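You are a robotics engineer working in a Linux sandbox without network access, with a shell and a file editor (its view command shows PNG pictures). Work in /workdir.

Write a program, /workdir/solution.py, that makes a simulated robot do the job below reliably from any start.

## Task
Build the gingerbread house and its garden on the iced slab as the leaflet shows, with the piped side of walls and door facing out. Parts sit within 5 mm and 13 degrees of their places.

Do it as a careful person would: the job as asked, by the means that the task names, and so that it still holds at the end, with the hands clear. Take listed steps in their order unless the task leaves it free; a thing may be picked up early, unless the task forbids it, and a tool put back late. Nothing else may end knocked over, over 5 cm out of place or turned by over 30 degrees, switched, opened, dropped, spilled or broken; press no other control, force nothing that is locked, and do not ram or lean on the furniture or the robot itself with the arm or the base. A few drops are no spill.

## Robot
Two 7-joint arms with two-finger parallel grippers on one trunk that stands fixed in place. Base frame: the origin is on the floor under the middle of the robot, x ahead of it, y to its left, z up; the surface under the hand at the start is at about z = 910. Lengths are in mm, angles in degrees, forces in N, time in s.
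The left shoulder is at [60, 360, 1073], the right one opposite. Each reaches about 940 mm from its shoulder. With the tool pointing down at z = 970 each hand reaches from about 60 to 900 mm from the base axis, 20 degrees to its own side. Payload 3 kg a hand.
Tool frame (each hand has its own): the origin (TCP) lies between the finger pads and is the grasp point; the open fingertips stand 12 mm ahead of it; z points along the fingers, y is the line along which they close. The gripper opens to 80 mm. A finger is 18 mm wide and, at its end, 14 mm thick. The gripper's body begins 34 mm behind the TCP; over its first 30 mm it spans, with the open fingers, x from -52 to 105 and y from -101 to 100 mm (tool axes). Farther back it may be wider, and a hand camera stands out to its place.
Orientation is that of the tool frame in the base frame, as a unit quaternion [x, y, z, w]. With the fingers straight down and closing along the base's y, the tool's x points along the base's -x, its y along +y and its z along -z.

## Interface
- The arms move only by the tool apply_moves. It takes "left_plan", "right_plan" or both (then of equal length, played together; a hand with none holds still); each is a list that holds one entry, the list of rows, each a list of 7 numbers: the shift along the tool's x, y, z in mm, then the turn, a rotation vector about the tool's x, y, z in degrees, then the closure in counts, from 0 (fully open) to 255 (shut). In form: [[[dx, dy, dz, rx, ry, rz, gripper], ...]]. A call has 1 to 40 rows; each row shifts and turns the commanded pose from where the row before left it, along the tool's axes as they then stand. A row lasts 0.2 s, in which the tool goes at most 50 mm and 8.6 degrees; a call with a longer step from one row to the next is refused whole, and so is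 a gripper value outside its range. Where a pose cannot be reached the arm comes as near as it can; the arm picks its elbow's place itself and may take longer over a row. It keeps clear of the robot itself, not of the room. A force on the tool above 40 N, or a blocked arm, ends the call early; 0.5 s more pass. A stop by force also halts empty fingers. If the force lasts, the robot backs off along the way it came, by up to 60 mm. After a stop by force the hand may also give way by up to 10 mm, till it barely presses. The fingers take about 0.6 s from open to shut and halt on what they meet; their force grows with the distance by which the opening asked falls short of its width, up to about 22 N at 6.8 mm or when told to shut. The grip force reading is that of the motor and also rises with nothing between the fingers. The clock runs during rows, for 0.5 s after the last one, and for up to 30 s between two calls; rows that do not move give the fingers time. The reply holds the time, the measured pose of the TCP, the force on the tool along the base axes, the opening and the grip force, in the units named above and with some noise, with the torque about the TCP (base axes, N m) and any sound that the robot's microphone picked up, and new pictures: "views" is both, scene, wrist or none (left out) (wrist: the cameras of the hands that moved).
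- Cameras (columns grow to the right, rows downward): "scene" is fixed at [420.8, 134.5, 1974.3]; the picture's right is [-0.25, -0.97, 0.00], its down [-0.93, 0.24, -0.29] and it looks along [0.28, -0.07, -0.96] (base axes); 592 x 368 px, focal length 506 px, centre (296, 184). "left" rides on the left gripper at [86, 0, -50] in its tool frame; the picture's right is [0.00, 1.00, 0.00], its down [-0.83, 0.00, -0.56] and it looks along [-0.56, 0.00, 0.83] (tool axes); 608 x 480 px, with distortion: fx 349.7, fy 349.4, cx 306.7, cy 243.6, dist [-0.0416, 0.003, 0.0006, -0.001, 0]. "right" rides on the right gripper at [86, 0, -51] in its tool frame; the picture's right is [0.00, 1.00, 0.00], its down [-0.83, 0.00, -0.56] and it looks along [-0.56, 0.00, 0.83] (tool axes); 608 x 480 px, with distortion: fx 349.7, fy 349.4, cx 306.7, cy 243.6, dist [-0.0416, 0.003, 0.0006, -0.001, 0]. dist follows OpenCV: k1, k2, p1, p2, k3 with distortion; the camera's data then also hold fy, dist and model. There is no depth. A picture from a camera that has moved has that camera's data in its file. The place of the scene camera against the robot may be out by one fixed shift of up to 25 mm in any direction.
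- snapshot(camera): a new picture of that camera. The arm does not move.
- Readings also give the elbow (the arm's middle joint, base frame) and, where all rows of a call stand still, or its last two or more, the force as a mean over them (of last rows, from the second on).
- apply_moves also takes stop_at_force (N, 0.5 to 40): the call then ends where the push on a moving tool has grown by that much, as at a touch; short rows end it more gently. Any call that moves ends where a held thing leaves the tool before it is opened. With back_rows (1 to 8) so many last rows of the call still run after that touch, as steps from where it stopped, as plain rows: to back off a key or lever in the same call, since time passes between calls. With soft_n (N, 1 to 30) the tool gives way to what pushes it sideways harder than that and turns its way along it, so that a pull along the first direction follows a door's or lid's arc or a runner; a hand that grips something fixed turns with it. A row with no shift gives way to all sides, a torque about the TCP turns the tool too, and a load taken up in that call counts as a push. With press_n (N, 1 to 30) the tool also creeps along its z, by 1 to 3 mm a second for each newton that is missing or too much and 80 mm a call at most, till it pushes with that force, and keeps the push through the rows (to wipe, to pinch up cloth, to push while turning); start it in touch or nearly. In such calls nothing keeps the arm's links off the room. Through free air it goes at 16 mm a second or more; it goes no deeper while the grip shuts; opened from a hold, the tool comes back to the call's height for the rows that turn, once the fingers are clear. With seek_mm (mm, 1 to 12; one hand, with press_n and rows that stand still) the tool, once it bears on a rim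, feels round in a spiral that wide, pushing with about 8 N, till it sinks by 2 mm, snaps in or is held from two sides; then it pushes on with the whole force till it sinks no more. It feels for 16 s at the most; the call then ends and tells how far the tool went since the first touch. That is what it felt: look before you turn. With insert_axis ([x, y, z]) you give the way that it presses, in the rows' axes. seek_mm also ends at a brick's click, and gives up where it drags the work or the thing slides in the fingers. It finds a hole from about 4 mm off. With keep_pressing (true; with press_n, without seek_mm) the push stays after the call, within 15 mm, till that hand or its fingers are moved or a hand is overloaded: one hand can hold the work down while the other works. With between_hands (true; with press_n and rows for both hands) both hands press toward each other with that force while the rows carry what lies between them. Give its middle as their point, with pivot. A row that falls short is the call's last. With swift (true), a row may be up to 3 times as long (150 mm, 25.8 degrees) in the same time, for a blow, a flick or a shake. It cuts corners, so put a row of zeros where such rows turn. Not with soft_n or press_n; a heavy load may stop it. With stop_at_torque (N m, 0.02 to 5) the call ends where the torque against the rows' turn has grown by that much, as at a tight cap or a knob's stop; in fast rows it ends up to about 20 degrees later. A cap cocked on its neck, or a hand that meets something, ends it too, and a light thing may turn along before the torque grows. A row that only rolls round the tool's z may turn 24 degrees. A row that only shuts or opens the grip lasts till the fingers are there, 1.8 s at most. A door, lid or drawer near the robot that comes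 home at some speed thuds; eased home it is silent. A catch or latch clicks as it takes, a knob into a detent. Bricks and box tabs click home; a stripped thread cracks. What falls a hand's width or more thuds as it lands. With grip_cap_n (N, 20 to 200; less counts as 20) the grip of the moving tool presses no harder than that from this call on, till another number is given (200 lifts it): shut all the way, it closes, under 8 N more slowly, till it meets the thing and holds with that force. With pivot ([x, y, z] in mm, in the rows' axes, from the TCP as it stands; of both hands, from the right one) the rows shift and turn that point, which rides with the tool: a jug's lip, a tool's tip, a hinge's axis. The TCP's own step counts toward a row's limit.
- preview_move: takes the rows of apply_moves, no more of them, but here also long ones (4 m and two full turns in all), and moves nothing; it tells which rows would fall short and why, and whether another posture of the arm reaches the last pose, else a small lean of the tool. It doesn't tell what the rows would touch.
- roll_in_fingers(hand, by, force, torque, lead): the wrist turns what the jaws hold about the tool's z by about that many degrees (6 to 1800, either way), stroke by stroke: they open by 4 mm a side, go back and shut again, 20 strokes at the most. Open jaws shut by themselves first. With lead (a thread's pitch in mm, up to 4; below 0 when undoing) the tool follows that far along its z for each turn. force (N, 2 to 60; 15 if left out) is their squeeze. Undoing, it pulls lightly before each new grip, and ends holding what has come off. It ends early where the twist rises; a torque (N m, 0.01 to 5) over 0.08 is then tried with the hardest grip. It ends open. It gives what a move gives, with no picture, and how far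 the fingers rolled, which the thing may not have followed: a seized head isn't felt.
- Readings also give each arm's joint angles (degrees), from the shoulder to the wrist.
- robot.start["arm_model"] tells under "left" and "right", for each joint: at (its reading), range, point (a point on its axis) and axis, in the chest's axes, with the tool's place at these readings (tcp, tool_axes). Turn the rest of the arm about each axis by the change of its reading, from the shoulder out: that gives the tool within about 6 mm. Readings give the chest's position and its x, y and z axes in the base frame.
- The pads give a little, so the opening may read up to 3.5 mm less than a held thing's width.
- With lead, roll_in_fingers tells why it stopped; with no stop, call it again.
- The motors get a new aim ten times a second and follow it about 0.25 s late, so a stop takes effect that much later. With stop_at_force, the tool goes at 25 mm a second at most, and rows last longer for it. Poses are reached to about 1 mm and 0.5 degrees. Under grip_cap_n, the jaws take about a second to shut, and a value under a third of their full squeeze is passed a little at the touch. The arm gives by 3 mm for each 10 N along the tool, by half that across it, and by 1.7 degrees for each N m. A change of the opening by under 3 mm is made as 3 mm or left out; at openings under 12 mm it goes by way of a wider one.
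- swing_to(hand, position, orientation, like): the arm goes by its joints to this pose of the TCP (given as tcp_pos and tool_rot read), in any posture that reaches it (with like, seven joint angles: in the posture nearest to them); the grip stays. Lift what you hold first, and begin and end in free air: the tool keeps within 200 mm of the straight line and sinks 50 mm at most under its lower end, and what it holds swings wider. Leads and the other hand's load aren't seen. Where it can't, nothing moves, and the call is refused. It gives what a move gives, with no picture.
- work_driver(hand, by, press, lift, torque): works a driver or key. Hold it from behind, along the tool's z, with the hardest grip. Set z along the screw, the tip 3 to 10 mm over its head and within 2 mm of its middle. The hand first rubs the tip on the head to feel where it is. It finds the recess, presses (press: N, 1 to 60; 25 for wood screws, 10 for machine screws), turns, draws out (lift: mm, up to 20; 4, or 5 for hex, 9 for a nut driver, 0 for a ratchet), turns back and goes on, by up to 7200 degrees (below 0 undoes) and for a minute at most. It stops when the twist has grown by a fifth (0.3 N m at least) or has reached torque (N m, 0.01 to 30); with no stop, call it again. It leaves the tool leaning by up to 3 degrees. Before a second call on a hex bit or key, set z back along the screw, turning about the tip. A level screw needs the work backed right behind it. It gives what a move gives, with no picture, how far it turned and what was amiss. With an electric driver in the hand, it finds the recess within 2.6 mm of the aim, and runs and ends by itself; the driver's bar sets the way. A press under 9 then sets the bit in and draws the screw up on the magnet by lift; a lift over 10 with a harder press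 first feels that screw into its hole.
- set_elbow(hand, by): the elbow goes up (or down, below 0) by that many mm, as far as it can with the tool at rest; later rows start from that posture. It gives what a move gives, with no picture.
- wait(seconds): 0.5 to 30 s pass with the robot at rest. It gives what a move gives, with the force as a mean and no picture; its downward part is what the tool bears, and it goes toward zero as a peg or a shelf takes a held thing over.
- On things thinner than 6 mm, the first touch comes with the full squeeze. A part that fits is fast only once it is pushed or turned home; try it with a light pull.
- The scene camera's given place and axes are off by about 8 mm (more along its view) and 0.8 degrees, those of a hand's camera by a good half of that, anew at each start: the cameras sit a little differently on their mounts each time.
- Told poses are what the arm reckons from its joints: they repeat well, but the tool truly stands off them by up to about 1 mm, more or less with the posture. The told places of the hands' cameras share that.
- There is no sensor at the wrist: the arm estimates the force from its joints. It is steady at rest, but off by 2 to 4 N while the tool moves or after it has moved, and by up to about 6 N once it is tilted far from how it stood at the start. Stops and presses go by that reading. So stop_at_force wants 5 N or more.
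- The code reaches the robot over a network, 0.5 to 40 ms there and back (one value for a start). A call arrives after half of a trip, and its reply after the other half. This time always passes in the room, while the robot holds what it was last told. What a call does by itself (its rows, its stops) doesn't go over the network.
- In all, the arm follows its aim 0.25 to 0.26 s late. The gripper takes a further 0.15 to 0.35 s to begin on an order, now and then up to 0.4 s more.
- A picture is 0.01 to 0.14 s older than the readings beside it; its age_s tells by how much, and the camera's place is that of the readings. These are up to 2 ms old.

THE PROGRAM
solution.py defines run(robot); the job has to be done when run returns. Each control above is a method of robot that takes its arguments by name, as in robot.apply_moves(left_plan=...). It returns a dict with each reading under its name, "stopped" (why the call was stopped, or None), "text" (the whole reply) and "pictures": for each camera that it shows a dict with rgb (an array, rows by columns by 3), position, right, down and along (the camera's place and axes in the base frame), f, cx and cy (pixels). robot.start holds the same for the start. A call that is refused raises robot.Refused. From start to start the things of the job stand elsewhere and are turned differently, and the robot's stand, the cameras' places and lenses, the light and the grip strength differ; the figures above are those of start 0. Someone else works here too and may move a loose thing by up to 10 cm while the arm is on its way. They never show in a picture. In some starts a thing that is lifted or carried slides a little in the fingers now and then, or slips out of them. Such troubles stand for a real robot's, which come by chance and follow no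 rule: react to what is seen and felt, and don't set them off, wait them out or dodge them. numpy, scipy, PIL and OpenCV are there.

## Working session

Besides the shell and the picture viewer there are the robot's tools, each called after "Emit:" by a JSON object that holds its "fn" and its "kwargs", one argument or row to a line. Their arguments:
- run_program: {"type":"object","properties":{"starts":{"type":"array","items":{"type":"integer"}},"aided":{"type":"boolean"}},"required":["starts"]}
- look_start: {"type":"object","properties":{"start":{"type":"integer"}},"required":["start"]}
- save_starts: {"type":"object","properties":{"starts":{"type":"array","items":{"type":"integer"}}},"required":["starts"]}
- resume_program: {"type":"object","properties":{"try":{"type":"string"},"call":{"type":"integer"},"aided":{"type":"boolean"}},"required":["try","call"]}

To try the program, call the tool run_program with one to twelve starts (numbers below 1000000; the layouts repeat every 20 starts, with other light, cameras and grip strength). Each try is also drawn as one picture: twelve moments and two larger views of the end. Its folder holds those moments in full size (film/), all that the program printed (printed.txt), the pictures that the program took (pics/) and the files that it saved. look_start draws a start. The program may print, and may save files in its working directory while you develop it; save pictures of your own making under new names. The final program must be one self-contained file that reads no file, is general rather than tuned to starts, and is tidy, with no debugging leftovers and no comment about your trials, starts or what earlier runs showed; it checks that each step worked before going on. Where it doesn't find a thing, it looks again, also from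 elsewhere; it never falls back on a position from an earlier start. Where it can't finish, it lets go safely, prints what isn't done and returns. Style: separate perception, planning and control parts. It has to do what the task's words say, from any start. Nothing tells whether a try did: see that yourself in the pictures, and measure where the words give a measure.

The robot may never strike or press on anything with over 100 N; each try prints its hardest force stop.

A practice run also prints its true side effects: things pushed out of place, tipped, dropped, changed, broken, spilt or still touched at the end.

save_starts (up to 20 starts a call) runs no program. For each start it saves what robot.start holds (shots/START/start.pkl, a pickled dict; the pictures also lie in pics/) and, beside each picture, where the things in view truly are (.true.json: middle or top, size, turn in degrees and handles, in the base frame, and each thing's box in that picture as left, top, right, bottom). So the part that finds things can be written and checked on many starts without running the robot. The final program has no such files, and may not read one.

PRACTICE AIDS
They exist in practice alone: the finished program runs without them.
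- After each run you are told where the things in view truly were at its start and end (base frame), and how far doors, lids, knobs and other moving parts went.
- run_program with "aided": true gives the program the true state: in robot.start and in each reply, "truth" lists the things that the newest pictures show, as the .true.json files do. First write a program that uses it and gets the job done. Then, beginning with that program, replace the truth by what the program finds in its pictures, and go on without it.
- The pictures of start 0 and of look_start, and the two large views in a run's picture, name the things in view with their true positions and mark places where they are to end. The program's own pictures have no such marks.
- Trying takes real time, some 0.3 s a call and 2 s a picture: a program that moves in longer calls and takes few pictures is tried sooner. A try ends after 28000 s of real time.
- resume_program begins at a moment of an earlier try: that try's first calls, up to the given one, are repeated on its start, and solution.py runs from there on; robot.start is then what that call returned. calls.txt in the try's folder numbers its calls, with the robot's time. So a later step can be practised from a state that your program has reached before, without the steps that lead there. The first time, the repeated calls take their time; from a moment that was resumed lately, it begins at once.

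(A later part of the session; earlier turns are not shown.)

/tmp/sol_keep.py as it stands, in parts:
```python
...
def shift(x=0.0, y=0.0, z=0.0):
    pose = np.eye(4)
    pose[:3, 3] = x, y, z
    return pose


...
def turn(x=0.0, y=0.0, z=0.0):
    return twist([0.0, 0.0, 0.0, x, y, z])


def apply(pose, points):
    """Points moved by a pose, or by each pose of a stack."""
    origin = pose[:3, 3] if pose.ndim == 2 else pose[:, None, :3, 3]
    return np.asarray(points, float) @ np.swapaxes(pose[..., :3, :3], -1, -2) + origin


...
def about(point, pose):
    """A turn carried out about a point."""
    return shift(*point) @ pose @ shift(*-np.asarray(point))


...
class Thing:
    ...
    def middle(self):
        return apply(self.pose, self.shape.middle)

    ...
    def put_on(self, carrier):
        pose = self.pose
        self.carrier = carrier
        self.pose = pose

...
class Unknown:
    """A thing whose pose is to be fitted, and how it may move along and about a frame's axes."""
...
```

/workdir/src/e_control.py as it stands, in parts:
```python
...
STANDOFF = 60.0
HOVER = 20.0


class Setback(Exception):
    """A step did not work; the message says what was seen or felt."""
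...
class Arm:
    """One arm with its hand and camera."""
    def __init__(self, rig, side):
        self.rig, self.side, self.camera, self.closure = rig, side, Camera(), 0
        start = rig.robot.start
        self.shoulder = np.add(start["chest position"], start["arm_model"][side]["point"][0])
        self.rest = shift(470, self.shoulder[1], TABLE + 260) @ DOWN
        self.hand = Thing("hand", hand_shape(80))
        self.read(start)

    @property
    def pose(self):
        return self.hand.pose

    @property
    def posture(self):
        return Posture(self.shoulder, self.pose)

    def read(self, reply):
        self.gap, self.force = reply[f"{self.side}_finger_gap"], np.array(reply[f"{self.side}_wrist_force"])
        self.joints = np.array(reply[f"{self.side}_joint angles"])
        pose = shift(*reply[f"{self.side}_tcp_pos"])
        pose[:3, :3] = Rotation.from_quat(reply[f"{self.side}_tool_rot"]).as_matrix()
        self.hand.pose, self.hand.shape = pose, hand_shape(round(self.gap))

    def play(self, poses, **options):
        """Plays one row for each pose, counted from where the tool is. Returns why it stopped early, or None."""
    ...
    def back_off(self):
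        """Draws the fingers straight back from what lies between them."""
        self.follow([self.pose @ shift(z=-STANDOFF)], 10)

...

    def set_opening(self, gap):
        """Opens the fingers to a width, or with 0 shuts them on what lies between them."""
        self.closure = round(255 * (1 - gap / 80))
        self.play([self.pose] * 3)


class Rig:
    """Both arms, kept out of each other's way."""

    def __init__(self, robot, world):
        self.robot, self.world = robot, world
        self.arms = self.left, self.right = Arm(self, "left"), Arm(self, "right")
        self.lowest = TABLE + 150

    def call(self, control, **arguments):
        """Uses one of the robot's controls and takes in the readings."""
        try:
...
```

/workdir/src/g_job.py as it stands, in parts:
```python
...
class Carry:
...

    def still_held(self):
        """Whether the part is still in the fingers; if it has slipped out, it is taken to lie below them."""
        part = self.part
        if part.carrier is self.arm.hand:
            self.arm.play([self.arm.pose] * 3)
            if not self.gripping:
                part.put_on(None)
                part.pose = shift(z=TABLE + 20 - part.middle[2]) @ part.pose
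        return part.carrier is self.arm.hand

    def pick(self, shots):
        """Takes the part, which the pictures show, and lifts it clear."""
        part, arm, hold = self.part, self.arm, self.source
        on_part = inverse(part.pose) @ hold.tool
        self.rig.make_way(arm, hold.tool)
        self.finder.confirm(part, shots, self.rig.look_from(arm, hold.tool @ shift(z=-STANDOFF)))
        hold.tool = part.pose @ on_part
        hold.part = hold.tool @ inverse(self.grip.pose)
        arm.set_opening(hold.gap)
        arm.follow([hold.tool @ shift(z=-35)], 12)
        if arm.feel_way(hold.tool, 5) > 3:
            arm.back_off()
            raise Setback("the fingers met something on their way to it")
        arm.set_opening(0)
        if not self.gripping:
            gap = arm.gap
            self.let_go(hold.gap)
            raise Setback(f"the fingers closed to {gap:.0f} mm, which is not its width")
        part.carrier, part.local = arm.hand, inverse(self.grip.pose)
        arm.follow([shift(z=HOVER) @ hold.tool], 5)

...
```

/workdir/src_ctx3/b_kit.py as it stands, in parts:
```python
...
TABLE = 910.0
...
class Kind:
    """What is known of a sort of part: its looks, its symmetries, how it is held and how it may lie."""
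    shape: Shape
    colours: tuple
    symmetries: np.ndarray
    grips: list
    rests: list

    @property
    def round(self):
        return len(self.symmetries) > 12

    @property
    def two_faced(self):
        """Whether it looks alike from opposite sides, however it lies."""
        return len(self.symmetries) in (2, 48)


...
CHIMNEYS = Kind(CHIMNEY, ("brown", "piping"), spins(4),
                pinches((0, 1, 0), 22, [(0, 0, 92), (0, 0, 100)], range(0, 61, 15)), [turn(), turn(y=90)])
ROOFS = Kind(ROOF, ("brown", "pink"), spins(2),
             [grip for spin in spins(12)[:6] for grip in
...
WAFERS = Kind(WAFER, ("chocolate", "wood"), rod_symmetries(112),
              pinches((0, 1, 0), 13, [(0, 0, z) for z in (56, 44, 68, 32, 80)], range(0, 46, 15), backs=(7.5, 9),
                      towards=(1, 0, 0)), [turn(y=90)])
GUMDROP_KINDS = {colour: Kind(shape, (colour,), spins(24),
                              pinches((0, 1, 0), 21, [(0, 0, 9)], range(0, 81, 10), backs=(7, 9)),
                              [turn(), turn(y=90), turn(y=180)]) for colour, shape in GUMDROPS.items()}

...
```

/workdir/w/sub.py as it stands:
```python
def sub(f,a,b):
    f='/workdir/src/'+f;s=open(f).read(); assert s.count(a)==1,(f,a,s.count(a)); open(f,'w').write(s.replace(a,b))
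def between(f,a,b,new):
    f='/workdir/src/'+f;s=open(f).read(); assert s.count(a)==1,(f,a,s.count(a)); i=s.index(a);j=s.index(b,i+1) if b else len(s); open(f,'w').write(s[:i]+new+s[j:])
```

```bash
cd /workdir; cat src/f_finding.py; cat w/dbg.py; cat w/lg.sh; cat w/sub.py; cat w/ds.py
```

```text
# --------------------------------------------------------------------------------------------
# Perception with the arms: finding things and measuring where they are
# --------------------------------------------------------------------------------------------


def yaws(limit, step, around=0.0):
    return [turn(z=around + angle) for angle in np.arange(-limit, limit + 0.1, step)]


def resting_height(shape, orientation):
    """How high the middle of a shape lies above the surface that it rests on."""
    return -apply(orientation, shape.corners - shape.middle)[:, 2].min()


@functools.lru_cache(maxsize=None)
def lying_turns(kind):
    """For each way that a part can lie, the orientations at all headings that look different."""
    ways = []
    for rest in kind.rests:
        turns = []
        for yaw in np.arange(0, 360, 7.5 if kind.shape.radius > 50 else 15 if kind.shape.radius > 20 else 30):
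            alike = (turn(z=yaw) @ rest @ kind.symmetries)[:, :3, :3]
            if all(np.abs(alike - other[:3, :3]).max((1, 2)).min() > 0.05 for other in turns):
                turns.append(turn(z=yaw) @ rest)
        ways.append((rest, turns))
    return ways


def distinct(candidates):
    """Of scored poses, best first, those that do not lie where a better one does."""
    kept = []
    for score, pose in candidates:
        if all(np.linalg.norm((pose - other)[:2, 3]) > 70 for _, other in kept):
            kept.append((score, pose))
    return kept


def misfit(part, pose):
    """How far a part is from a pose, in mm and degrees, allowing for its symmetries."""
    errors = inverse(pose) @ part.pose @ part.kind.symmetries
    angles = np.degrees(Rotation.from_matrix(errors[:, :3, :3]).magnitude())
    error, middle = errors[angles.argmin()], part.shape.middle
    angle = angle_between(error[:3, 2], UP) if part.kind.round else angles.min()
    return np.linalg.norm(apply(error, middle) - middle), angle


def seated(part, slab):
    distance, angle = misfit(part, slab.pose @ part.seat)
    return distance < 3.5 and angle < 9


class Finder:
    """Keeps the world's poses up to date from the hand cameras."""

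    TILES = box((480, 700, 920), range(-550, 551, 220), (0,))

    def __init__(self, rig):
        self.rig, self.world = rig, rig.world

    def survey(self):
        """Calibrates both cameras on the slab and finds the trays and all loose parts."""
        rig, world = self.rig, self.world
        first = [rig.shot(arm, rig.robot.start["pictures"][arm.side]) for arm in rig.arms]
        self.find_slab(first)
        world.backdrop.pose = world.slab.pose
        shots = self.calibrate(rig.left, first[0]) + self.calibrate(rig.right, first[1])
        fit([Unknown(world.slab, [3, 3, 0, 0, 0, 1], world.slab.pose)], shots, [world.slab], (2.5, 2), calibrate=True)
        rack_shots = self.find_tray(world.rack, rig.left, apply(world.slab.pose, (-60, 330, 0)))
        self.tell_gables_apart(rack_shots)
        shots += first + rack_shots + self.find_tray(world.board, rig.right, apply(world.slab.pose, (-60, -300, 0)))
        for part in world.parts:
            found = [] if part.known else self.candidates(part, shots, self.TILES, 115)
            if found and found[0][0] > 0.7:
                part.pose = found[0][1]
        rig.lowest = TABLE + 50

    def find_slab(self, shots):
        """Finds the slab's pattern of slots in the given pictures, or else in new ones."""
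        slab, height = self.world.slab, TABLE + SLAB_HEIGHT / 2
        guess = slab.middle if slab.known else np.array([700.0, 0.0, height])
        others = [thing for thing in self.world.scene(slab) if thing.carrier is not slab]
        lookouts = itertools.product(((0, 0, 0), (0, 200, 0), (0, -200, 0), (-150, 0, 0)), self.rig.idle_arms())
        for step, arm in [(None, None), *lookouts]:
            if arm:
                shots = [self.rig.look_at(arm, guess + step, 380, 0, 65)]
            centre = np.r_[guess[:2], height]
            slab.pose = sweep(SLAB, "dark", Clues(shots, others), centre, yaws(40, 2), 240, cell=2.5)[0][1]
            if fit([Unknown(slab, [20, 20, 0, 0, 0, 5], slab.pose)], shots, self.world.scene(), (10, 6, 4, 3)) > 0.4:
                return
        raise Setback("the slab is not to be seen")

    def follow_slab(self, shots):
        """Updates the slab's pose from pictures that show it. Returns how far it has moved."""
        slab = self.world.slab
        before = slab.pose
        if fit([Unknown(slab, [3, 3, 0, 0, 0, 1.5], before)], shots, self.world.scene(), (6, 3, 2)) < 0.6:
            self.find_slab(shots)
        return stride(before, slab.pose)

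    def calibrate(self, arm, first):
        """Learns how a camera sits on its hand from views all round the slab, and its white from the icing."""
        slab = self.world.slab
        for _ in range(3):
            middle = apply(slab.pose, (-42, 0, 0))
            shots = [self.rig.look_at(arm, middle, 290, *side) for side in ((-90, 62), (0, 38), (0, 80), (90, 62))]
            unknown = Unknown(slab, [10, 10, 0, 0, 0, 3], slab.pose)
            fit([unknown], [first, *shots], [slab], (12, 8, 4, 2.5, 2), calibrate=True)
            if all(match.matched >= 0.6 * match.expected for match in unknown.matches):
                break
            first, arm.camera.mount.value = shots[-1], np.zeros(6)
            self.find_slab([first])
        else:
            raise Setback(f"the {arm.side} camera's pictures of the slab do not agree")
        icing = apply(slab.pose, box(range(-160, 80, 10), range(-125, 130, 10), (0,)))
        white = np.median(np.vstack([sample(shot.rgb, pixels[None, shot.shows(pixels)])[0]
                                     for shot in shots for pixels in [shot.project(icing)]]), 0)
        arm.camera.gains = np.float32(white.mean() / white)
        return shots

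    def find_tray(self, tray, arm, guess):
        """Finds the rack or the board with the parts that it holds. Returns the pictures."""
        world = self.world
        parts = world.load(tray) if tray.known else [p for p in world.parts if p.tray is tray and p.home is not None]
        places = [part.local if tray.known else part.home for part in parts]
        pieces = [(colour, apply(place, corners)) for part, place in zip(parts, places) for colour, corners in part.shape.pieces]
        laden = Thing(tray.name, Shape(tray.shape.pieces + pieces), ("wood", "brown", "green"))
        others = [thing for thing in world.scene(tray) if thing.carrier is not tray]
        centre, shots = np.r_[guess[:2], TABLE + resting_height(tray.shape, turn())], []
        for azimuth in (0, -50, 50, 0):
            shots.append(self.rig.look_at(arm, centre, 330, azimuth, 70))
            laden.pose = sweep(tray.shape, "wood", Clues(shots[-1:], others), centre, yaws(36, 3), 180, cell=3, rim=15)[0][1]
            centre = apply(laden.pose, tray.shape.middle)
            shots.append(self.rig.look_at(arm, centre, 300, azimuth + 40 * np.sign(arm.shoulder[1]), 55))
            if fit([Unknown(laden, [10, 10, 0, 0, 0, 4])], shots[-2:], others, (14, 8, 4, 3)) > 0.4:
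                tray.pose = laden.pose
                for part, place in zip(parts, places):
                    part.carrier, part.local = tray, place
                return shots
        raise Setback(f"the {tray.name} is not to be seen")

    def refind(self, tray, arm):
        """Updates the pose of the slab, the rack or the board."""
        if tray is self.world.slab:
            self.follow_slab([self.rig.look_at(arm, tray.middle, 300, 0, 65)])
        else:
            self.find_tray(tray, arm, tray.middle)

    def tell_gables_apart(self, shots):
        plain, starred = self.world.parts[:2]
        piping = [np.mean([sample(shot.cue("piping"), shot.project(apply(gable.pose, STAR))[None]) for shot in shots[-2:]])
                  for gable in (plain, starred)]
        if piping[0] > piping[1] + 0.15:
            plain.local, starred.local = starred.local, plain.local

    def candidates(self, part, shots, centres, radius):
        """Scored poses of a part, lying in any way near the centres, best first."""
        clues, found = Clues(shots, self.world.scene(part)), []
        for centre, (rest, turns) in itertools.product(centres, lying_turns(part.kind)):
            middle = np.r_[centre[:2], TABLE + resting_height(part.shape, rest) + 10]
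            found += sweep(part.shape, part.colours[0], clues, middle, turns, radius, (-10, -4, 2, 8))[:3]
        return sorted(found, key=lambda result: -result[0])

    def recognise(self, part, shots, guesses):
        """Fits guessed poses, each also turned back to front, and takes the best if the pictures bear it out."""
        before, results = part.pose, []
        flips = (0,) if part.kind.two_faced else (0, 180)
        for guess, flip in itertools.product(guesses, flips):
            part.pose = about(apply(guess, part.shape.middle), turn(z=flip)) @ guess
            unknown = Unknown(part, [6, 6, 4, 4, 4, 8])
            fit([unknown], shots, self.world.scene(), (10, 6, 3, 2))
            results.append((2 * unknown.matched - unknown.expected, unknown.support, part.pose))
        _, support, pose = max(results, key=lambda result: result[0])
        part.pose = pose if support > 0.6 else before
        return support > 0.6

    def inspect(self, part):
        """Looks closely at the place where a part is thought to be. Returns the pictures, if it is there."""
        point, arm = part.middle, self.rig.nearer_arm(part.middle)
        shots = [self.rig.look_at(arm, point, 190, *side) for side in ((-40, 55), (40, 55))]
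        if part.carrier and self.recognise(part, shots, [part.pose]):
            return shots
        shots.append(self.rig.look_at(arm, point, 190, 0, 85))
        guesses = [part.pose] + [pose for _, pose in self.candidates(part, shots, [point], 50)[:7]]
        if self.recognise(part, shots, guesses):
            part.put_on(None)
            return shots
        return None

    def locate(self, part):
        """Finds out exactly where a part is, searching if need be. Returns the pictures that show it."""
        carrier = part.carrier
        shots = part.known and self.inspect(part)
        if not shots and carrier:
            self.refind(carrier, self.rig.nearer_arm(carrier.middle))
            shots = self.inspect(part)
        return shots or self.search(part)

    def search(self, part):
        """Looks over the table for a part, beginning where it was last."""
        start = (part if part.known else part.tray).middle
        spots = [np.r_[start[:2], TABLE + 15], *sorted(box((560, 800), (-420, -140, 140, 420), (TABLE + 15,)),
                                                     key=lambda spot: np.linalg.norm(spot - start))]
        for spot in spots:
            part.forget()
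            arm = self.rig.nearer_arm(spot)
            shots = [self.rig.look_at(arm, spot, 320, *side) for side in ((-45, 60), (0, 80), (45, 60))]
            for score, pose in distinct(self.candidates(part, shots, spot + box((-90, 90), (-90, 90), (0,)), 95))[:2]:
                part.pose = pose
                found = score > 0.5 and self.inspect(part)
                if found:
                    return found
        part.forget()
        raise Setback("it is nowhere to be seen")

    def confirm(self, part, shots, shot):
        """Refines a part's pose with one more picture, which must still show it there."""
        unknown = Unknown(part, [3, 3, 3, 3, 3, 5])
        fit([unknown], [*shots, shot], self.world.scene(), (5, 3, 2))
        latest = [match for match in unknown.matches if match.shot is shot]
        if sum(match.matched for match in latest) < 0.4 * sum(match.expected for match in latest):
            raise Setback("it is no longer where it was")

    def measure(self, part, grip, holder, watcher, doubt=1.0):
        """Measures a held part against the slab, with the holder's camera and the other one.

        The pads leave it free only to slide and turn between them, by about doubt mm and degrees.
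        """
        shots, slab, scene = [self.rig.shot(watcher), self.rig.shot(holder)], self.world.slab, self.world.scene()
        before = twist(untwist(part.local @ grip.pose) * [1, 0, 1, 0, 1, 0]) @ inverse(grip.pose)
        slab_before = slab.pose
        for slide in [None, *box((0, -8, 8), (0, 8), (0, -15, 15))]:
            part.local, slab.pose = before, slab_before
            if slide is not None:
                part.local, doubt = twist([slide[0], 0, slide[1], 0, slide[2], 0]) @ before, 3.0
                fit([Unknown(part, [8, 0, 8, 0, 15, 0], holder.pose)], shots[:1], scene, (12, 8, 4))
            unknowns = [Unknown(part, [doubt, 0.5, doubt, 0.6, 1.5 * doubt, 0.6], holder.pose),
                        Unknown(slab, [1, 1, 0, 0, 0, 0.3], slab.pose)]
            fit(unknowns, shots, scene, (8, 4, 2.5, 2))
            if unknowns[0].support > 0.6 and unknowns[1].support > 0.4:
                return
        part.local, slab.pose = before, slab_before
        raise Setback("it is not seen in the fingers" if unknowns[1].support > 0.4 else "the slab is no longer where it was")

    def in_place(self, part, shots):
        """Whether pictures show a part in its place on the slab."""
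        slab = self.world.slab
        unknowns = [Unknown(part, [2, 2, 2, 4, 4, 4]), Unknown(slab, [1, 1, 0, 0, 0, 0.3], slab.pose)]
        part.put_on(None)
        support = fit(unknowns, shots, self.world.scene(), (6, 4, 2.5, 2))
        part.put_on(slab)
        return support > 0.5 and seated(part, slab)



# ---- debugging aids
import pickle as _pk, time as _time, traceback as _tb
np.set_printoptions(precision=2, suppress=True, linewidth=200)
_N = dict(call=0, shot=0, truth={}, part=None)
_F = open('log.txt', 'w')
def _log(*a): _F.write(' '.join([f"[{_N['call']} {_time.process_time():.0f}s]", *map(str, a)]) + '\n'); _F.flush()
_print = print
_P = []
def print(*a): _log('PRINT', *a); _P.append(a[0])
class _Spy:
    def __init__(s, r): s.r = r; s.start = r.start; s.Refused = r.Refused; s.last = r.start
    def __getattr__(s, n):
        def f(**k):
            _N['call'] += 1
            rep = getattr(s.r, n)(**k)
            if rep.get('truth'): _N['truth'] = rep['truth']
            if n != 'snapshot':
                s.last = rep
                t = [l[:260] for l in rep.get('text', '').split('\n') if l and not l.startswith(('left_', 'right_', 'chest', 't:', 'left joints allow', 'right joints allow', 'stops so far', 'truth'))]
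                if t: _log('   TEXT', t)
            return rep
        return f
_rig_init = Rig.__init__
def _ri(s, robot, world): _rig_init(s, _Spy(robot), world); _N['rig'] = s
Rig.__init__ = _ri
_shot = Rig.shot
def _sh(s, arm, picture=None):
    picture = picture or s.robot.snapshot(camera=arm.side)["pictures"][arm.side]
    shot = _shot(s, arm, picture); _N['shot'] += 1; shot.n = _N['shot']
    w = s.world
    _pk.dump(dict(jpg=cv2.imencode('.jpg', np.asarray(picture['rgb']), [cv2.IMWRITE_JPEG_QUALITY, 97, cv2.IMWRITE_JPEG_SAMPLING_FACTOR, cv2.IMWRITE_JPEG_SAMPLING_FACTOR_444])[1],
        picture={k: v for k, v in picture.items() if k != 'rgb'}, side=arm.side, call=_N['call'], truth=_N['truth'],
        hands=[(a.gap, a.pose) for a in s.arms], mounts=[(a.camera.mount.value, a.camera.gains) for a in s.arms],
        world={t.name: (t.pose, t.carrier.name if t.carrier else None) for t in w.scene() + [w.backdrop] if t.known}), open(f's{shot.n:03d}.pkl', 'wb'))
    return shot
Rig.shot = _sh
_fit = fit
def fit(unknowns, shots, scene, *a, **k):
    r = _fit(unknowns, shots, scene, *a, **k)
    if not _N.get('quiet'): _log('  fit', [getattr(s, 'n', 0) for s in shots], *[f'{u.thing.name} ' + '+'.join(f'{sum(m.matched for m in u.matches if m.shot is s)}/{sum(m.expected for m in u.matches if m.shot is s)}' for s in shots) + f' d{u.offset.value}' for u in unknowns])
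    else: _N['quiet'].append(f'{unknowns[0].matched}/{unknowns[0].expected}')
    return r
def _true(part):
    T = _N['truth']; T = T.get('things', []) if isinstance(T, dict) else T
    T = [t for t in T if 'centre' in t and part.name.split()[-1] in t['name']]
    if not T or not part.known: return ''
    t = min(T, key=lambda t: np.linalg.norm(t['centre'] - part.middle))
    return f"belief-truth {part.middle - t['centre']} size {t.get('size')}"
def _wrap(cls, name, after=None, before=None):
    f = getattr(cls, name)
    def g(s, *a, **k):
        if before: before(s, *a, **k)
        r = f(s, *a, **k)
        if after: after(s, r, *a, **k)
        return r
    setattr(cls, name, g)
def _q(s, r, part, shots, guesses):
    q = _N.pop('quiet'); _log('  recognise', [x.n for x in shots], part.name, r, *q[1:], part.middle, 'z', part.pose[:3, 2], _true(part))
_wrap(Finder, 'recognise', _q, lambda s, *a: _N.__setitem__('quiet', ['']))
_wrap(Insertion, 'measure', lambda s, r, *a: _log('  measured', untwist(inverse(s.world.slab.pose @ s.goal) @ s.part.pose), 'in hand', untwist(s.part.local @ s.grip.pose), _true(s.part)))
_wrap(Finder, 'in_place', lambda s, r, part, shots: _log('  IN PLACE', part.name, r, np.array(misfit(part, s.world.slab.pose @ part.seat)), apply(part.local, part.shape.middle) - apply(part.seat, part.shape.middle), _true(part)))
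_wrap(Arm, 'feel_way', lambda s, r, *a, **k: _log('  feel', s.side, f'short {r:.1f}', s.force))
_wrap(Arm, 'play', lambda s, r, poses, **k: _M.write(f"{_N['call']} {s.side} {len(poses)} {untwist(inverse(poses[-1]) @ s.pose) if poses else None} {s.pose[:3, 3]} {s.force} {s.gap} {s.rig.robot.last[s.side + '_finger_force']} {s.joints.round().astype(int)} {str(r)[:30] if r else ''}\n"))
_M = open('moves.txt', 'w', buffering=1)
_wrap(Arm, 'press', lambda s, r, *a, **k: _log('  press', s.side, s.force, s.pose[:3, 3]))
_wrap(Arm, 'set_opening', lambda s, r, gap: gap != 80 and _log('  opening', s.side, gap, s.gap, s.rig.robot.last[s.side + '_finger_force']))
_wrap(Builder, 'plan', lambda s, t, part, goals: _log('  plan', part.name, *((t.arm.side, np.array([t.grip.cost, t.pick.cost, t.put.cost]), t.pick.gap, t.put.gap, t.grip.pose[:3, 3], t.put.tool[:3, 2]) if t else ('NONE',))))
_wrap(Slider, 'relocate', lambda s, r, move: _log('  slid', s.tray.name, move, s.moved, heading(s.tray.pose[:3, 0])))
_persist = persist
def persist(what, attempts, step, *a):
    if attempts < 6: return _persist(what, attempts, step, *a)
    _log('=====', what)
    if not _persist(what, 4, step, *a): print('FAILED', what)
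    return True
_run = run
def run(robot):
    try: _run(robot)
    except Exception: _log(_tb.format_exc()); _print(_tb.format_exc()[-600:])
    _print(len(_P) - 1, 'setbacks;', *[p for p in _P if p.startswith('FAILED')])
    _log('END', _N['rig'].robot.last.get('t'))
#!/bin/bash
# lg.sh run from to [grep -v pattern]
sed -n "/=====.*$2/,/=====.*$3/p" /workdir/runs/$1/log.txt | sed 's/ size .*//; s/  */ /g; s/-0\. /0 /g; s/ 0\. / 0 /g' | grep -Ev "${4:-XXXX}" | cut -c1-${W:-180}
def sub(f,a,b):
    f='/workdir/src/'+f;s=open(f).read(); assert s.count(a)==1,(f,a,s.count(a)); open(f,'w').write(s.replace(a,b))
def between(f,a,b,new):
    f='/workdir/src/'+f;s=open(f).read(); assert s.count(a)==1,(f,a,s.count(a)); i=s.index(a);j=s.index(b,i+1) if b else len(s); open(f,'w').write(s[:i]+new+s[j:])
"loads the shots that dbg.py saved in a run folder"
from lib import *
def world_of(d):
    w=World();names={t.name:t for t in [w.slab,w.rack,w.board,w.backdrop,*w.parts]}
    for n,(p,c) in d['world'].items(): names[n].local=p
    for n,(p,c) in d['world'].items():
        if c in names: names[n].put_on(names[c])
    return w
class Run:
        s.d={int(f[-7:-4]):f for f in glob.glob(f'/workdir/runs/{path}/s[0-9]*.pkl')}
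        s.cams={'left':Camera(),'right':Camera()}
        s.last=s.raw(max(s.d))
        for c,(m,g) in zip(s.cams.values(),s.last['mounts']): c.mount.value=m;c.gains=g
    def raw(s,n): return pickle.load(open(s.d[n],'rb'))
    def world(s,n=None): return world_of(s.last if n is None else s.raw(n))
    def shot(s,n):
        d=s.raw(n);p=dict(d['picture']);p['rgb']=cv2.imdecode(d['jpg'],1)
        sh=Shot(p,s.cams[d['side']],[Thing('hand',hand_shape(round(g)),pose=q) for g,q in d['hands']]);sh.n=n
        return sh
def crop(shot,point,h=60,scale=3,things=(),img=None):
    im=np.uint8(shot.rgb[:,:,::-1]) if img is None else np.uint8(np.dstack([img]*3)*255)
    im=cv2.resize(im,None,fx=scale,fy=scale,interpolation=cv2.INTER_CUBIC)
    for t in things:
        for c in t.colours:
            l,_=outline(t,c,[],shot.pose[:3,3])
            for p in shot.project(apply(t.pose,l)): cv2.circle(im,tuple(np.int32((p+.5)*scale)),1,(255,0,255),-1)
    c=np.int32(shot.project(np.array(point,float))*scale);H=h*scale
    im=cv2.copyMakeBorder(im,H,H,H,H,0);c=np.clip(c,0,[im.shape[1]-2*H,im.shape[0]-2*H])
    return cv2.rotate(im[c[1]:c[1]+2*H,c[0]:c[0]+2*H],cv2.ROTATE_180)
def recal(st):
    r=Run(f'008_start{st}');m,P=pickle.load(open('recal.pkl','rb'))[st]
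    for k,c in r.cams.items(): c.mount.value=m[k]
    w=r.world();w.slab.pose=P
    return r,w
def plan_view(shot,frame,xr,yr,z,s=3,shape=None):
    a=np.arange(yr[1],yr[0],-1/s);b=np.arange(xr[1],xr[0],-1/s);A,B=np.meshgrid(a,b)
    uv=shot.project(apply(frame,np.dstack([B,A,A*0+z]))).astype('f4')
    im=np.uint8(np.clip(cv2.remap(shot.rgb,uv[...,0],uv[...,1],cv2.INTER_CUBIC),0,255))[:,:,::-1].copy()
    for v in range(int(yr[0])//20*20+20,int(yr[1]),20): x=int((yr[1]-v)*s);cv2.putText(im,str(v),(x-10,im.shape[0]-12),0,.35,(255,0,0));cv2.line(im,(x,im.shape[0]-8),(x,im.shape[0]),(255,0,0))
    for v in range(int(xr[0])//20*20+20,int(xr[1]),20): y=int((xr[1]-v)*s);cv2.putText(im,str(v),(9,y+3),0,.35,(255,0,0));cv2.line(im,(0,y),(8,y),(255,0,0))
    if shape:
        for c,p in shape.pieces:
            cv2.polylines(im,[cv2.convexHull(np.int32(np.c_[(yr[1]-p[:,1])*s,(xr[1]-p[:,0])*s]))],True,(0,255,0),1)
    return im
def refit_tray(w,tray,shots):
    parts=w.load(tray);pieces=[(c,apply(p.local,k)) for p in parts for c,k in p.shape.pieces]
    t=Thing('t',Shape(tray.shape.pieces+pieces),('brown','green'),tray.pose);u=Unknown(t,[10,10,.5,0,0,4]);fit([u],shots,[],(8,4,3,2));tray.pose=t.pose
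    t.colours=('wood','brown','green');u2=Unknown(t,[.01]*6);fit([u2],shots,[],(4,2));return u,u2
```

```bash
cd /workdir; cat w/xgrip.py; ls runs
```

```text
def _close(arm, gap, n=3, **k):
    arm.closure = round(255 * (1 - gap / 80)); o = []
    for _ in range(n):
        st = arm.play([arm.pose], **k); o.append(f"{arm.gap}/{arm.rig.robot.last[arm.side + '_finger_force']}" + ('!' if st else ''))
    return o
def _try(b, part, configs, n):
    shots = b.finder.locate(part)
    t = b.plan(part, parking_goals(part, b.world) if part.home is None else seat_goals(part, b.world.slab)); arm, hold = t.arm, t.pick
    on_part = inverse(part.pose) @ hold.tool
    b.rig.make_way(arm, hold.tool)
    b.finder.confirm(part, shots, b.rig.look_from(arm, hold.tool @ shift(z=-60)))
    tool = part.pose @ on_part
    arm.set_opening(hold.gap); arm.follow([tool @ shift(z=-35)], 12); arm.feel_way(tool, 5)
    for _ in range(n):
        for wide, ask, cap in configs:
            _close(arm, wide, 2, grip_cap_n=cap)
            _log('   CLOSE', wide, ask, cap, *_close(arm, ask, grip_cap_n=cap))
    arm.set_opening(hold.gap)
    arm.back_off()
def _steps(b):
    P = {p.name: p for p in b.world.parts}
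    return [('look', b.finder.survey), ('wafer', _try, b, P['wafer roll'], list(itertools.product((31, 17), (12.3, 11.7), (20, 200))), 6),
            ('stick', _try, b, P['left stick'], [(28, 9.6, 20), (28, 8.2, 20)], 6), ('stick2', _try, b, P['right stick'], [(28, 8.2, 200), (28, 9.6, 200)], 6)]
Builder.steps = _steps
002_start5
003_start0
005_start19
006_start19
007_start10
008_start42
008_start43
008_start47
008_start48
008_start49
008_start51
008_start53
008_start54
009_start0
010_start60
010_start61
010_start62
010_start66
010_start73
010_start75
011_start60
011_start61
012_start60
012_start61
013_start61
014_start60
014_start61
014_start66
```

```bash
cd /workdir; for r in $(ls -d runs/014*); do echo $r; grep -v "fit\|TEXT" $r/log.txt | tail -30 | cut -c1-200; done | head -90
```

```text
runs/014_start60
[308 48s]    CLOSE 28 8.2 20 9.5/9.3 9.5/8.0 9.5/8.8
[313 48s]    CLOSE 28 9.6 20 9.8/2.7 9.8/3.0 9.8/2.8
[318 48s]    CLOSE 28 8.2 20 9.2/8.5 9.2/8.2 9.2/7.9
[323 48s]    CLOSE 28 9.6 20 15.5/0.2 14.0/0.0 10.0/0.0
[328 48s]    CLOSE 28 8.2 20 9.5/5.6 9.5/5.5 9.5/5.4
[333 48s]    CLOSE 28 9.6 20 11.5/0.0 9.8/0.6 9.8/0.9
[338 48s]    CLOSE 28 8.2 20 9.2/8.3 9.2/8.3 9.2/7.7
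[343 48s]    CLOSE 28 9.6 20 9.8/1.0 9.8/0.8 9.8/1.3
[348 48s]    CLOSE 28 8.2 20 9.2/7.5 9.2/8.4 9.2/8.2
[349 48s]   opening right 28 28.2 0.0
[350 48s] ===== stick2
[355 48s]   recognise [22, 23] right stick True 47/65 [ 636.89 -221.41  952.8 ] z [-0.  0.  1.] belief-truth [-0.11  0.59 -0.2 ] size [10.0, 10.0, 62.0]
[355 48s]   plan right stick right [0. 0. 0.] 28 28 [ 0.  0. 49.] [-0. -0. -1.]
[358 49s]   opening right 28 28.0 0.0
[360 49s]   feel right short 0.6 [ 0.1  0.4 -2. ]
[365 49s]    CLOSE 28 8.2 200 9.5/7.0 9.5/6.0 9.5/6.1
[370 49s]    CLOSE 28 9.6 200 9.8/2.6 9.8/2.9 9.8/3.1
[375 49s]    CLOSE 28 8.2 200 9.2/8.2 9.2/7.5 9.2/8.0
[380 49s]    CLOSE 28 9.6 200 10.2/0.0 10.2/0.0 10.2/0.2
[385 49s]    CLOSE 28 8.2 200 9.5/0.1! 8.5/0.5 8.5/0.5
[390 49s]    CLOSE 28 9.6 200 9.2/0.1 9.2/0.1 9.2/0.1
[395 49s]    CLOSE 28 8.2 200 8.5/0.8 8.5/1.2 8.5/1.0
[400 49s]    CLOSE 28 9.6 200 9.2/0.0 9.2/0.0 9.2/0.1
[405 49s]    CLOSE 28 8.2 200 8.5/0.6 8.5/0.8 8.5/0.3
[410 49s]    CLOSE 28 9.6 200 9.2/0.1 9.2/0.0 9.2/0.0
[415 49s]    CLOSE 28 8.2 200 8.5/0.9 8.5/0.9 8.5/0.4
[420 49s]    CLOSE 28 9.6 200 9.2/0.1 9.2/0.1 9.2/0.0
[421 49s]   opening right 28 28.2 0.0
[424 49s] PRINT The house and its garden stand.
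[424 49s] END 502.8
runs/014_start61
[308 48s]    CLOSE 28 8.2 20 8.7/19.8 8.7/19.6 8.7/20.2
[313 48s]    CLOSE 28 9.6 20 9.8/0.0 9.8/0.1 9.8/0.0
[318 48s]    CLOSE 28 8.2 20 9.0/5.4 9.0/4.8 9.0/5.3
[323 48s]    CLOSE 28 9.6 20 10.0/0.0 10.0/0.0 10.0/0.0
[328 48s]    CLOSE 28 8.2 20 9.2/4.0 9.2/3.9 9.2/4.0
[333 48s]    CLOSE 28 9.6 20 10.0/0.0 10.0/0.1 10.0/0.1
[338 48s]    CLOSE 28 8.2 20 9.2/3.5 9.2/3.3 9.2/4.4
[343 48s]    CLOSE 28 9.6 20 10.0/0.0 10.0/0.1 10.0/0.1
[348 48s]    CLOSE 28 8.2 20 8.2/22.4! 12.0/0.0 8.4/1.6
[349 48s]   opening right 28 27.4 0.0
[350 48s] ===== stick2
[355 49s]   recognise [22, 23] right stick True 51/67 [ 653.49 -327.91  953.2 ] z [0.   0.01 1.  ] belief-truth [-0.51  0.09  0.2 ] size [10.0, 10.0, 62.0]
[355 49s]   plan right stick right [0. 0. 0.] 28 28 [ 0.  0. 49.] [ 0. -0. -1.]
[358 49s]   opening right 28 26.8 0.1
[360 49s]   feel right short 0.5 [-0.3 -0.6  1.7]
[365 49s]    CLOSE 28 8.2 200 9.4/7.0 9.4/7.1 9.4/7.0
[370 49s]    CLOSE 28 9.6 200 9.8/3.1 9.8/2.6 9.8/2.7
[375 49s]    CLOSE 28 8.2 200 9.4/7.9 9.4/7.4 9.4/7.9
[380 49s]    CLOSE 28 9.6 200 9.6/2.9 9.6/3.2 9.6/3.2
[385 49s]    CLOSE 28 8.2 200 9.0/21.9 9.0/21.8 9.0/22.0
[390 49s]    CLOSE 28 9.6 200 10.0/0.1 10.0/0.0 10.0/0.1
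[395 49s]    CLOSE 28 8.2 200 9.3/5.4 9.3/5.2 9.3/5.2
[400 49s]    CLOSE 28 9.6 200 10.3/0.0 10.3/0.0 10.3/0.1
[405 49s]    CLOSE 28 8.2 200 8.8/23.1 8.8/23.1 8.8/23.2
[410 49s]    CLOSE 28 9.6 200 9.8/0.1 9.8/0.1 9.8/0.1
[415 49s]    CLOSE 28 8.2 200 9.2/6.4 9.2/6.4 9.2/6.2
[420 49s]    CLOSE 28 9.6 200 10.2/0.0 10.2/0.0 10.2/0.0
[421 49s]   opening right 28 28.2 0.0
[424 49s] PRINT The house and its garden stand.
[424 49s] END 480.2
runs/014_start66
[308 45s]    CLOSE 28 8.2 20 9.6/8.4 9.6/8.1 9.6/8.1
[313 45s]    CLOSE 28 9.6 20 11.6/0.1 9.9/2.4 9.9/1.7
[318 45s]    CLOSE 28 8.2 20 9.2/8.0 9.2/8.1 9.2/7.8
[323 45s]    CLOSE 28 9.6 20 12.2/0.0 14.2/0.1 10.2/0.1
[328 45s]    CLOSE 28 8.2 20 8.9/24.5 8.9/25.1 8.9/24.6
[333 45s]    CLOSE 28 9.6 20 11.9/0.0 9.9/0.0 9.9/0.1
[338 45s]    CLOSE 28 8.2 20 9.2/5.9 9.2/6.2 9.2/5.9
[343 45s]    CLOSE 28 9.6 20 12.2/0.0 11.2/0.0 10.2/0.2
[348 45s]    CLOSE 28 8.2 20 8.9/24.3 8.9/24.9 8.9/25.2
[349 45s]   opening right 28 28.1 0.1
[350 45s] ===== stick2
[355 45s]   recognise [22, 23] right stick True 49/69 [ 716.13 -225.83  953.22] z [-0. -0.  1.] belief-truth [-0.87 -0.83  0.22] size [10.0, 10.0, 62.0]
[355 46s]   plan right stick right [0. 0. 0.] 28 28 [ 0.  0. 49.] [-0. -0. -1.]
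[358 46s]   opening right 28 27.7 0.0
[360 46s]   feel right short 0.4 [ 1.1 -1.   0.5]
[365 46s]    CLOSE 28 8.2 200 9.6/8.4 9.6/9.5 9.6/9.0
[370 46s]    CLOSE 28 9.6 200 9.9/2.9 9.9/2.4 9.9/2.5
[375 46s]    CLOSE 28 8.2 200 9.6/8.3 9.6/7.9 9.6/8.7
[380 46s]    CLOSE 28 9.6 200 9.9/2.5 9.9/2.4 9.9/2.6
[385 46s]    CLOSE 28 8.2 200 9.6/8.5 9.6/8.3 9.6/8.2
[390 46s]    CLOSE 28 9.6 200 9.9/2.1 9.9/2.8 9.9/2.7
[395 46s]    CLOSE 28 8.2 200 9.6/8.0 9.6/7.9 9.6/8.2
[400 46s]    CLOSE 28 9.6 200 9.9/2.7 9.9/2.9 9.9/2.2
[405 46s]    CLOSE 28 8.2 200 9.6/8.0 9.6/8.6 9.6/8.3
[410 46s]    CLOSE 28 9.6 200 9.9/2.9 9.9/3.1 9.9/2.7
[415 46s]    CLOSE 28 8.2 200 9.2/8.0 9.2/7.7 9.2/8.1
[420 46s]    CLOSE 28 9.6 200 9.6/2.7 9.6/3.5 9.6/3.7
```

```bash
cd /workdir/w; cat > e1.py <<'EOF'
from sub import *
sub('b_kit.py','''    """What is known of a sort of part: its looks, its symmetries, how it is held and how it may lie."""
    shape: Shape
    colours: tuple
    symmetries: np.ndarray
    grips: list
    rests: list
''','''    """What is known of a sort of part: its looks, its symmetries, how it is held and how it may lie.

    The fingers shut fully on a hard biscuit, but only to a given opening on what they would crush.
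    """
    shape: Shape
    colours: tuple
    symmetries: np.ndarray
    grips: list
    rests: list
    opening: float = 0.0
''')
sub('b_kit.py','''              [turn(), turn(y=90)])
WAFERS''','''              [turn(), turn(y=90)], 8.2)
WAFERS''')
sub('b_kit.py','towards=(1, 0, 0)), [turn(y=90)])','towards=(1, 0, 0)), [turn(y=90)], 12.3)')
sub('b_kit.py','[turn(), turn(y=90), turn(y=180)])','[turn(), turn(y=90), turn(y=180)], 18.5)')
sub('e_control.py','''HOVER = 20.0
''','''HOVER = 20.0
GRIP_FORCE = 20.0
''')
sub('e_control.py','''        self.joints = np.array(reply[f"{self.side}_joint angles"])
''','''        self.squeeze, self.joints = reply[f"{self.side}_finger_force"], np.array(reply[f"{self.side}_joint angles"])
''')
between('e_control.py','    def set_opening(self, gap):','\n\nclass Rig','''    def set_opening(self, gap):
        """Takes the fingers to a width, or as far as what lies between them allows, and waits till they rest."""
        self.closure = round(255 * (1 - gap / 80))
        for _ in range(5):
            before = self.gap
            if not self.play([self.pose], grip_cap_n=GRIP_FORCE) and (abs(self.gap - before) < 0.4 or self.gap > 79):
                return

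    def holds(self, width):
        """Whether the fingers bear on something of about this width."""
        for _ in range(3):
            self.play([self.pose])
            if self.squeeze > 0.3 and -4.5 < self.gap - width < 2.5:
                return True
        return False
''')
between('g_job.py','    @property\n    def gripping','    def pick(','''    def still_held(self):
        """Whether the part is still in the fingers; if it has slipped out, it is taken to lie below them."""
        part = self.part
        if part.carrier is self.arm.hand and not self.arm.holds(self.grip.width):
            part.put_on(None)
            part.pose = shift(z=TABLE + 20 - part.middle[2]) @ part.pose
        return part.carrier is self.arm.hand

    def close(self):
        """Closes the fingers on the part; on a soft one, a little tighter if they find no hold."""
        opening = self.part.kind.opening
        for asked in (opening, opening - 1) if opening else (0,):
            self.arm.set_opening(asked)
            if self.arm.holds(self.grip.width):
                return
            self.arm.set_opening(self.source.gap)
        self.arm.back_off()
        raise Setback("the fingers do not find it between them")

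''')
between('g_job.py','        arm.set_opening(0)\n','        part.carrier, part.local = arm.hand','        self.close()\n')
between('f_finding.py','        """Fits guessed poses, each also','            unknown = Unknown(part, [6, 6, 4','''        """Fits guessed poses and takes the best, if the pictures bear it out.

        Each guess is also tried back to front, or for the wafer roll one band farther along.
        """
        before, results = part.pose, []
        flips = (0,) if part.kind.two_faced else (0, 180)
        for guess, flip, slide in itertools.product(guesses, flips, (0, -12, 12) if part.kind is WAFERS else (0,)):
            part.pose = about(apply(guess, part.shape.middle), turn(z=flip)) @ guess @ shift(z=slide)
''')
EOF
python e1.py; cd ..; w/build.sh dbg
grep -n "sub\b" w/lib.py | head -3; cat w/lib.py | head -30
```

```text
1954 solution.py
import glob,pickle,json,time,sys
src=''.join(open(f).read() for f in sorted(glob.glob('/workdir/src/[a-y]_*.py')))
import types
S=types.ModuleType('S');sys.modules['S']=S;exec(compile(src,'S','exec'),S.__dict__)
globals().update({k:v for k,v in S.__dict__.items() if not k.startswith('__')})
np.set_printoptions(precision=2,suppress=True,linewidth=170)
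def load(pat): return [pickle.load(open(f,'rb')) for f in sorted(glob.glob(pat))]
def mkshot(p,cam,gap=80):
    s=Shot(p,cam);s.hands=[Thing('hand',hand_shape(round(p.get('gap',gap))),pose=s.told@inverse(CAMERA_IN_TOOL))];return s
def draw(shot,unknowns,scale=2,crop=None,rot=True):
    im=cv2.resize(np.uint8(shot.rgb[:,:,::-1]),None,fx=scale,fy=scale,interpolation=cv2.INTER_CUBIC)
    for u in unknowns:
        for m in u.matches:
            if m.shot is not shot: continue
            for p,r in zip(shot.project(apply(u.thing.pose,m.local)),m.residuals()):
                cv2.circle(im,tuple(np.int32((p+.5)*scale-.5+.5)),1,(0,255,0) if abs(r)<.6 else (255,255,0) if abs(r)<1.2 else (255,0,255),-1)
    if crop is not None:
        c=np.int32(shot.project(crop[0])*scale);h=crop[1];im=cv2.copyMakeBorder(im,h,h,h,h,0);c=np.clip(c,0,[im.shape[1]-2*h,im.shape[0]-2*h]);im=im[c[1]:c[1]+2*h,c[0]:c[0]+2*h]
    return cv2.rotate(im,cv2.ROTATE_180) if rot else im
def tile(ims,cols,out):
    ims=list(ims)
    while len(ims)%cols: ims.append(np.zeros_like(ims[0]))
    cv2.imwrite(out,np.vstack([np.hstack(ims[i:i+cols]) for i in range(0,len(ims),cols)]))
```

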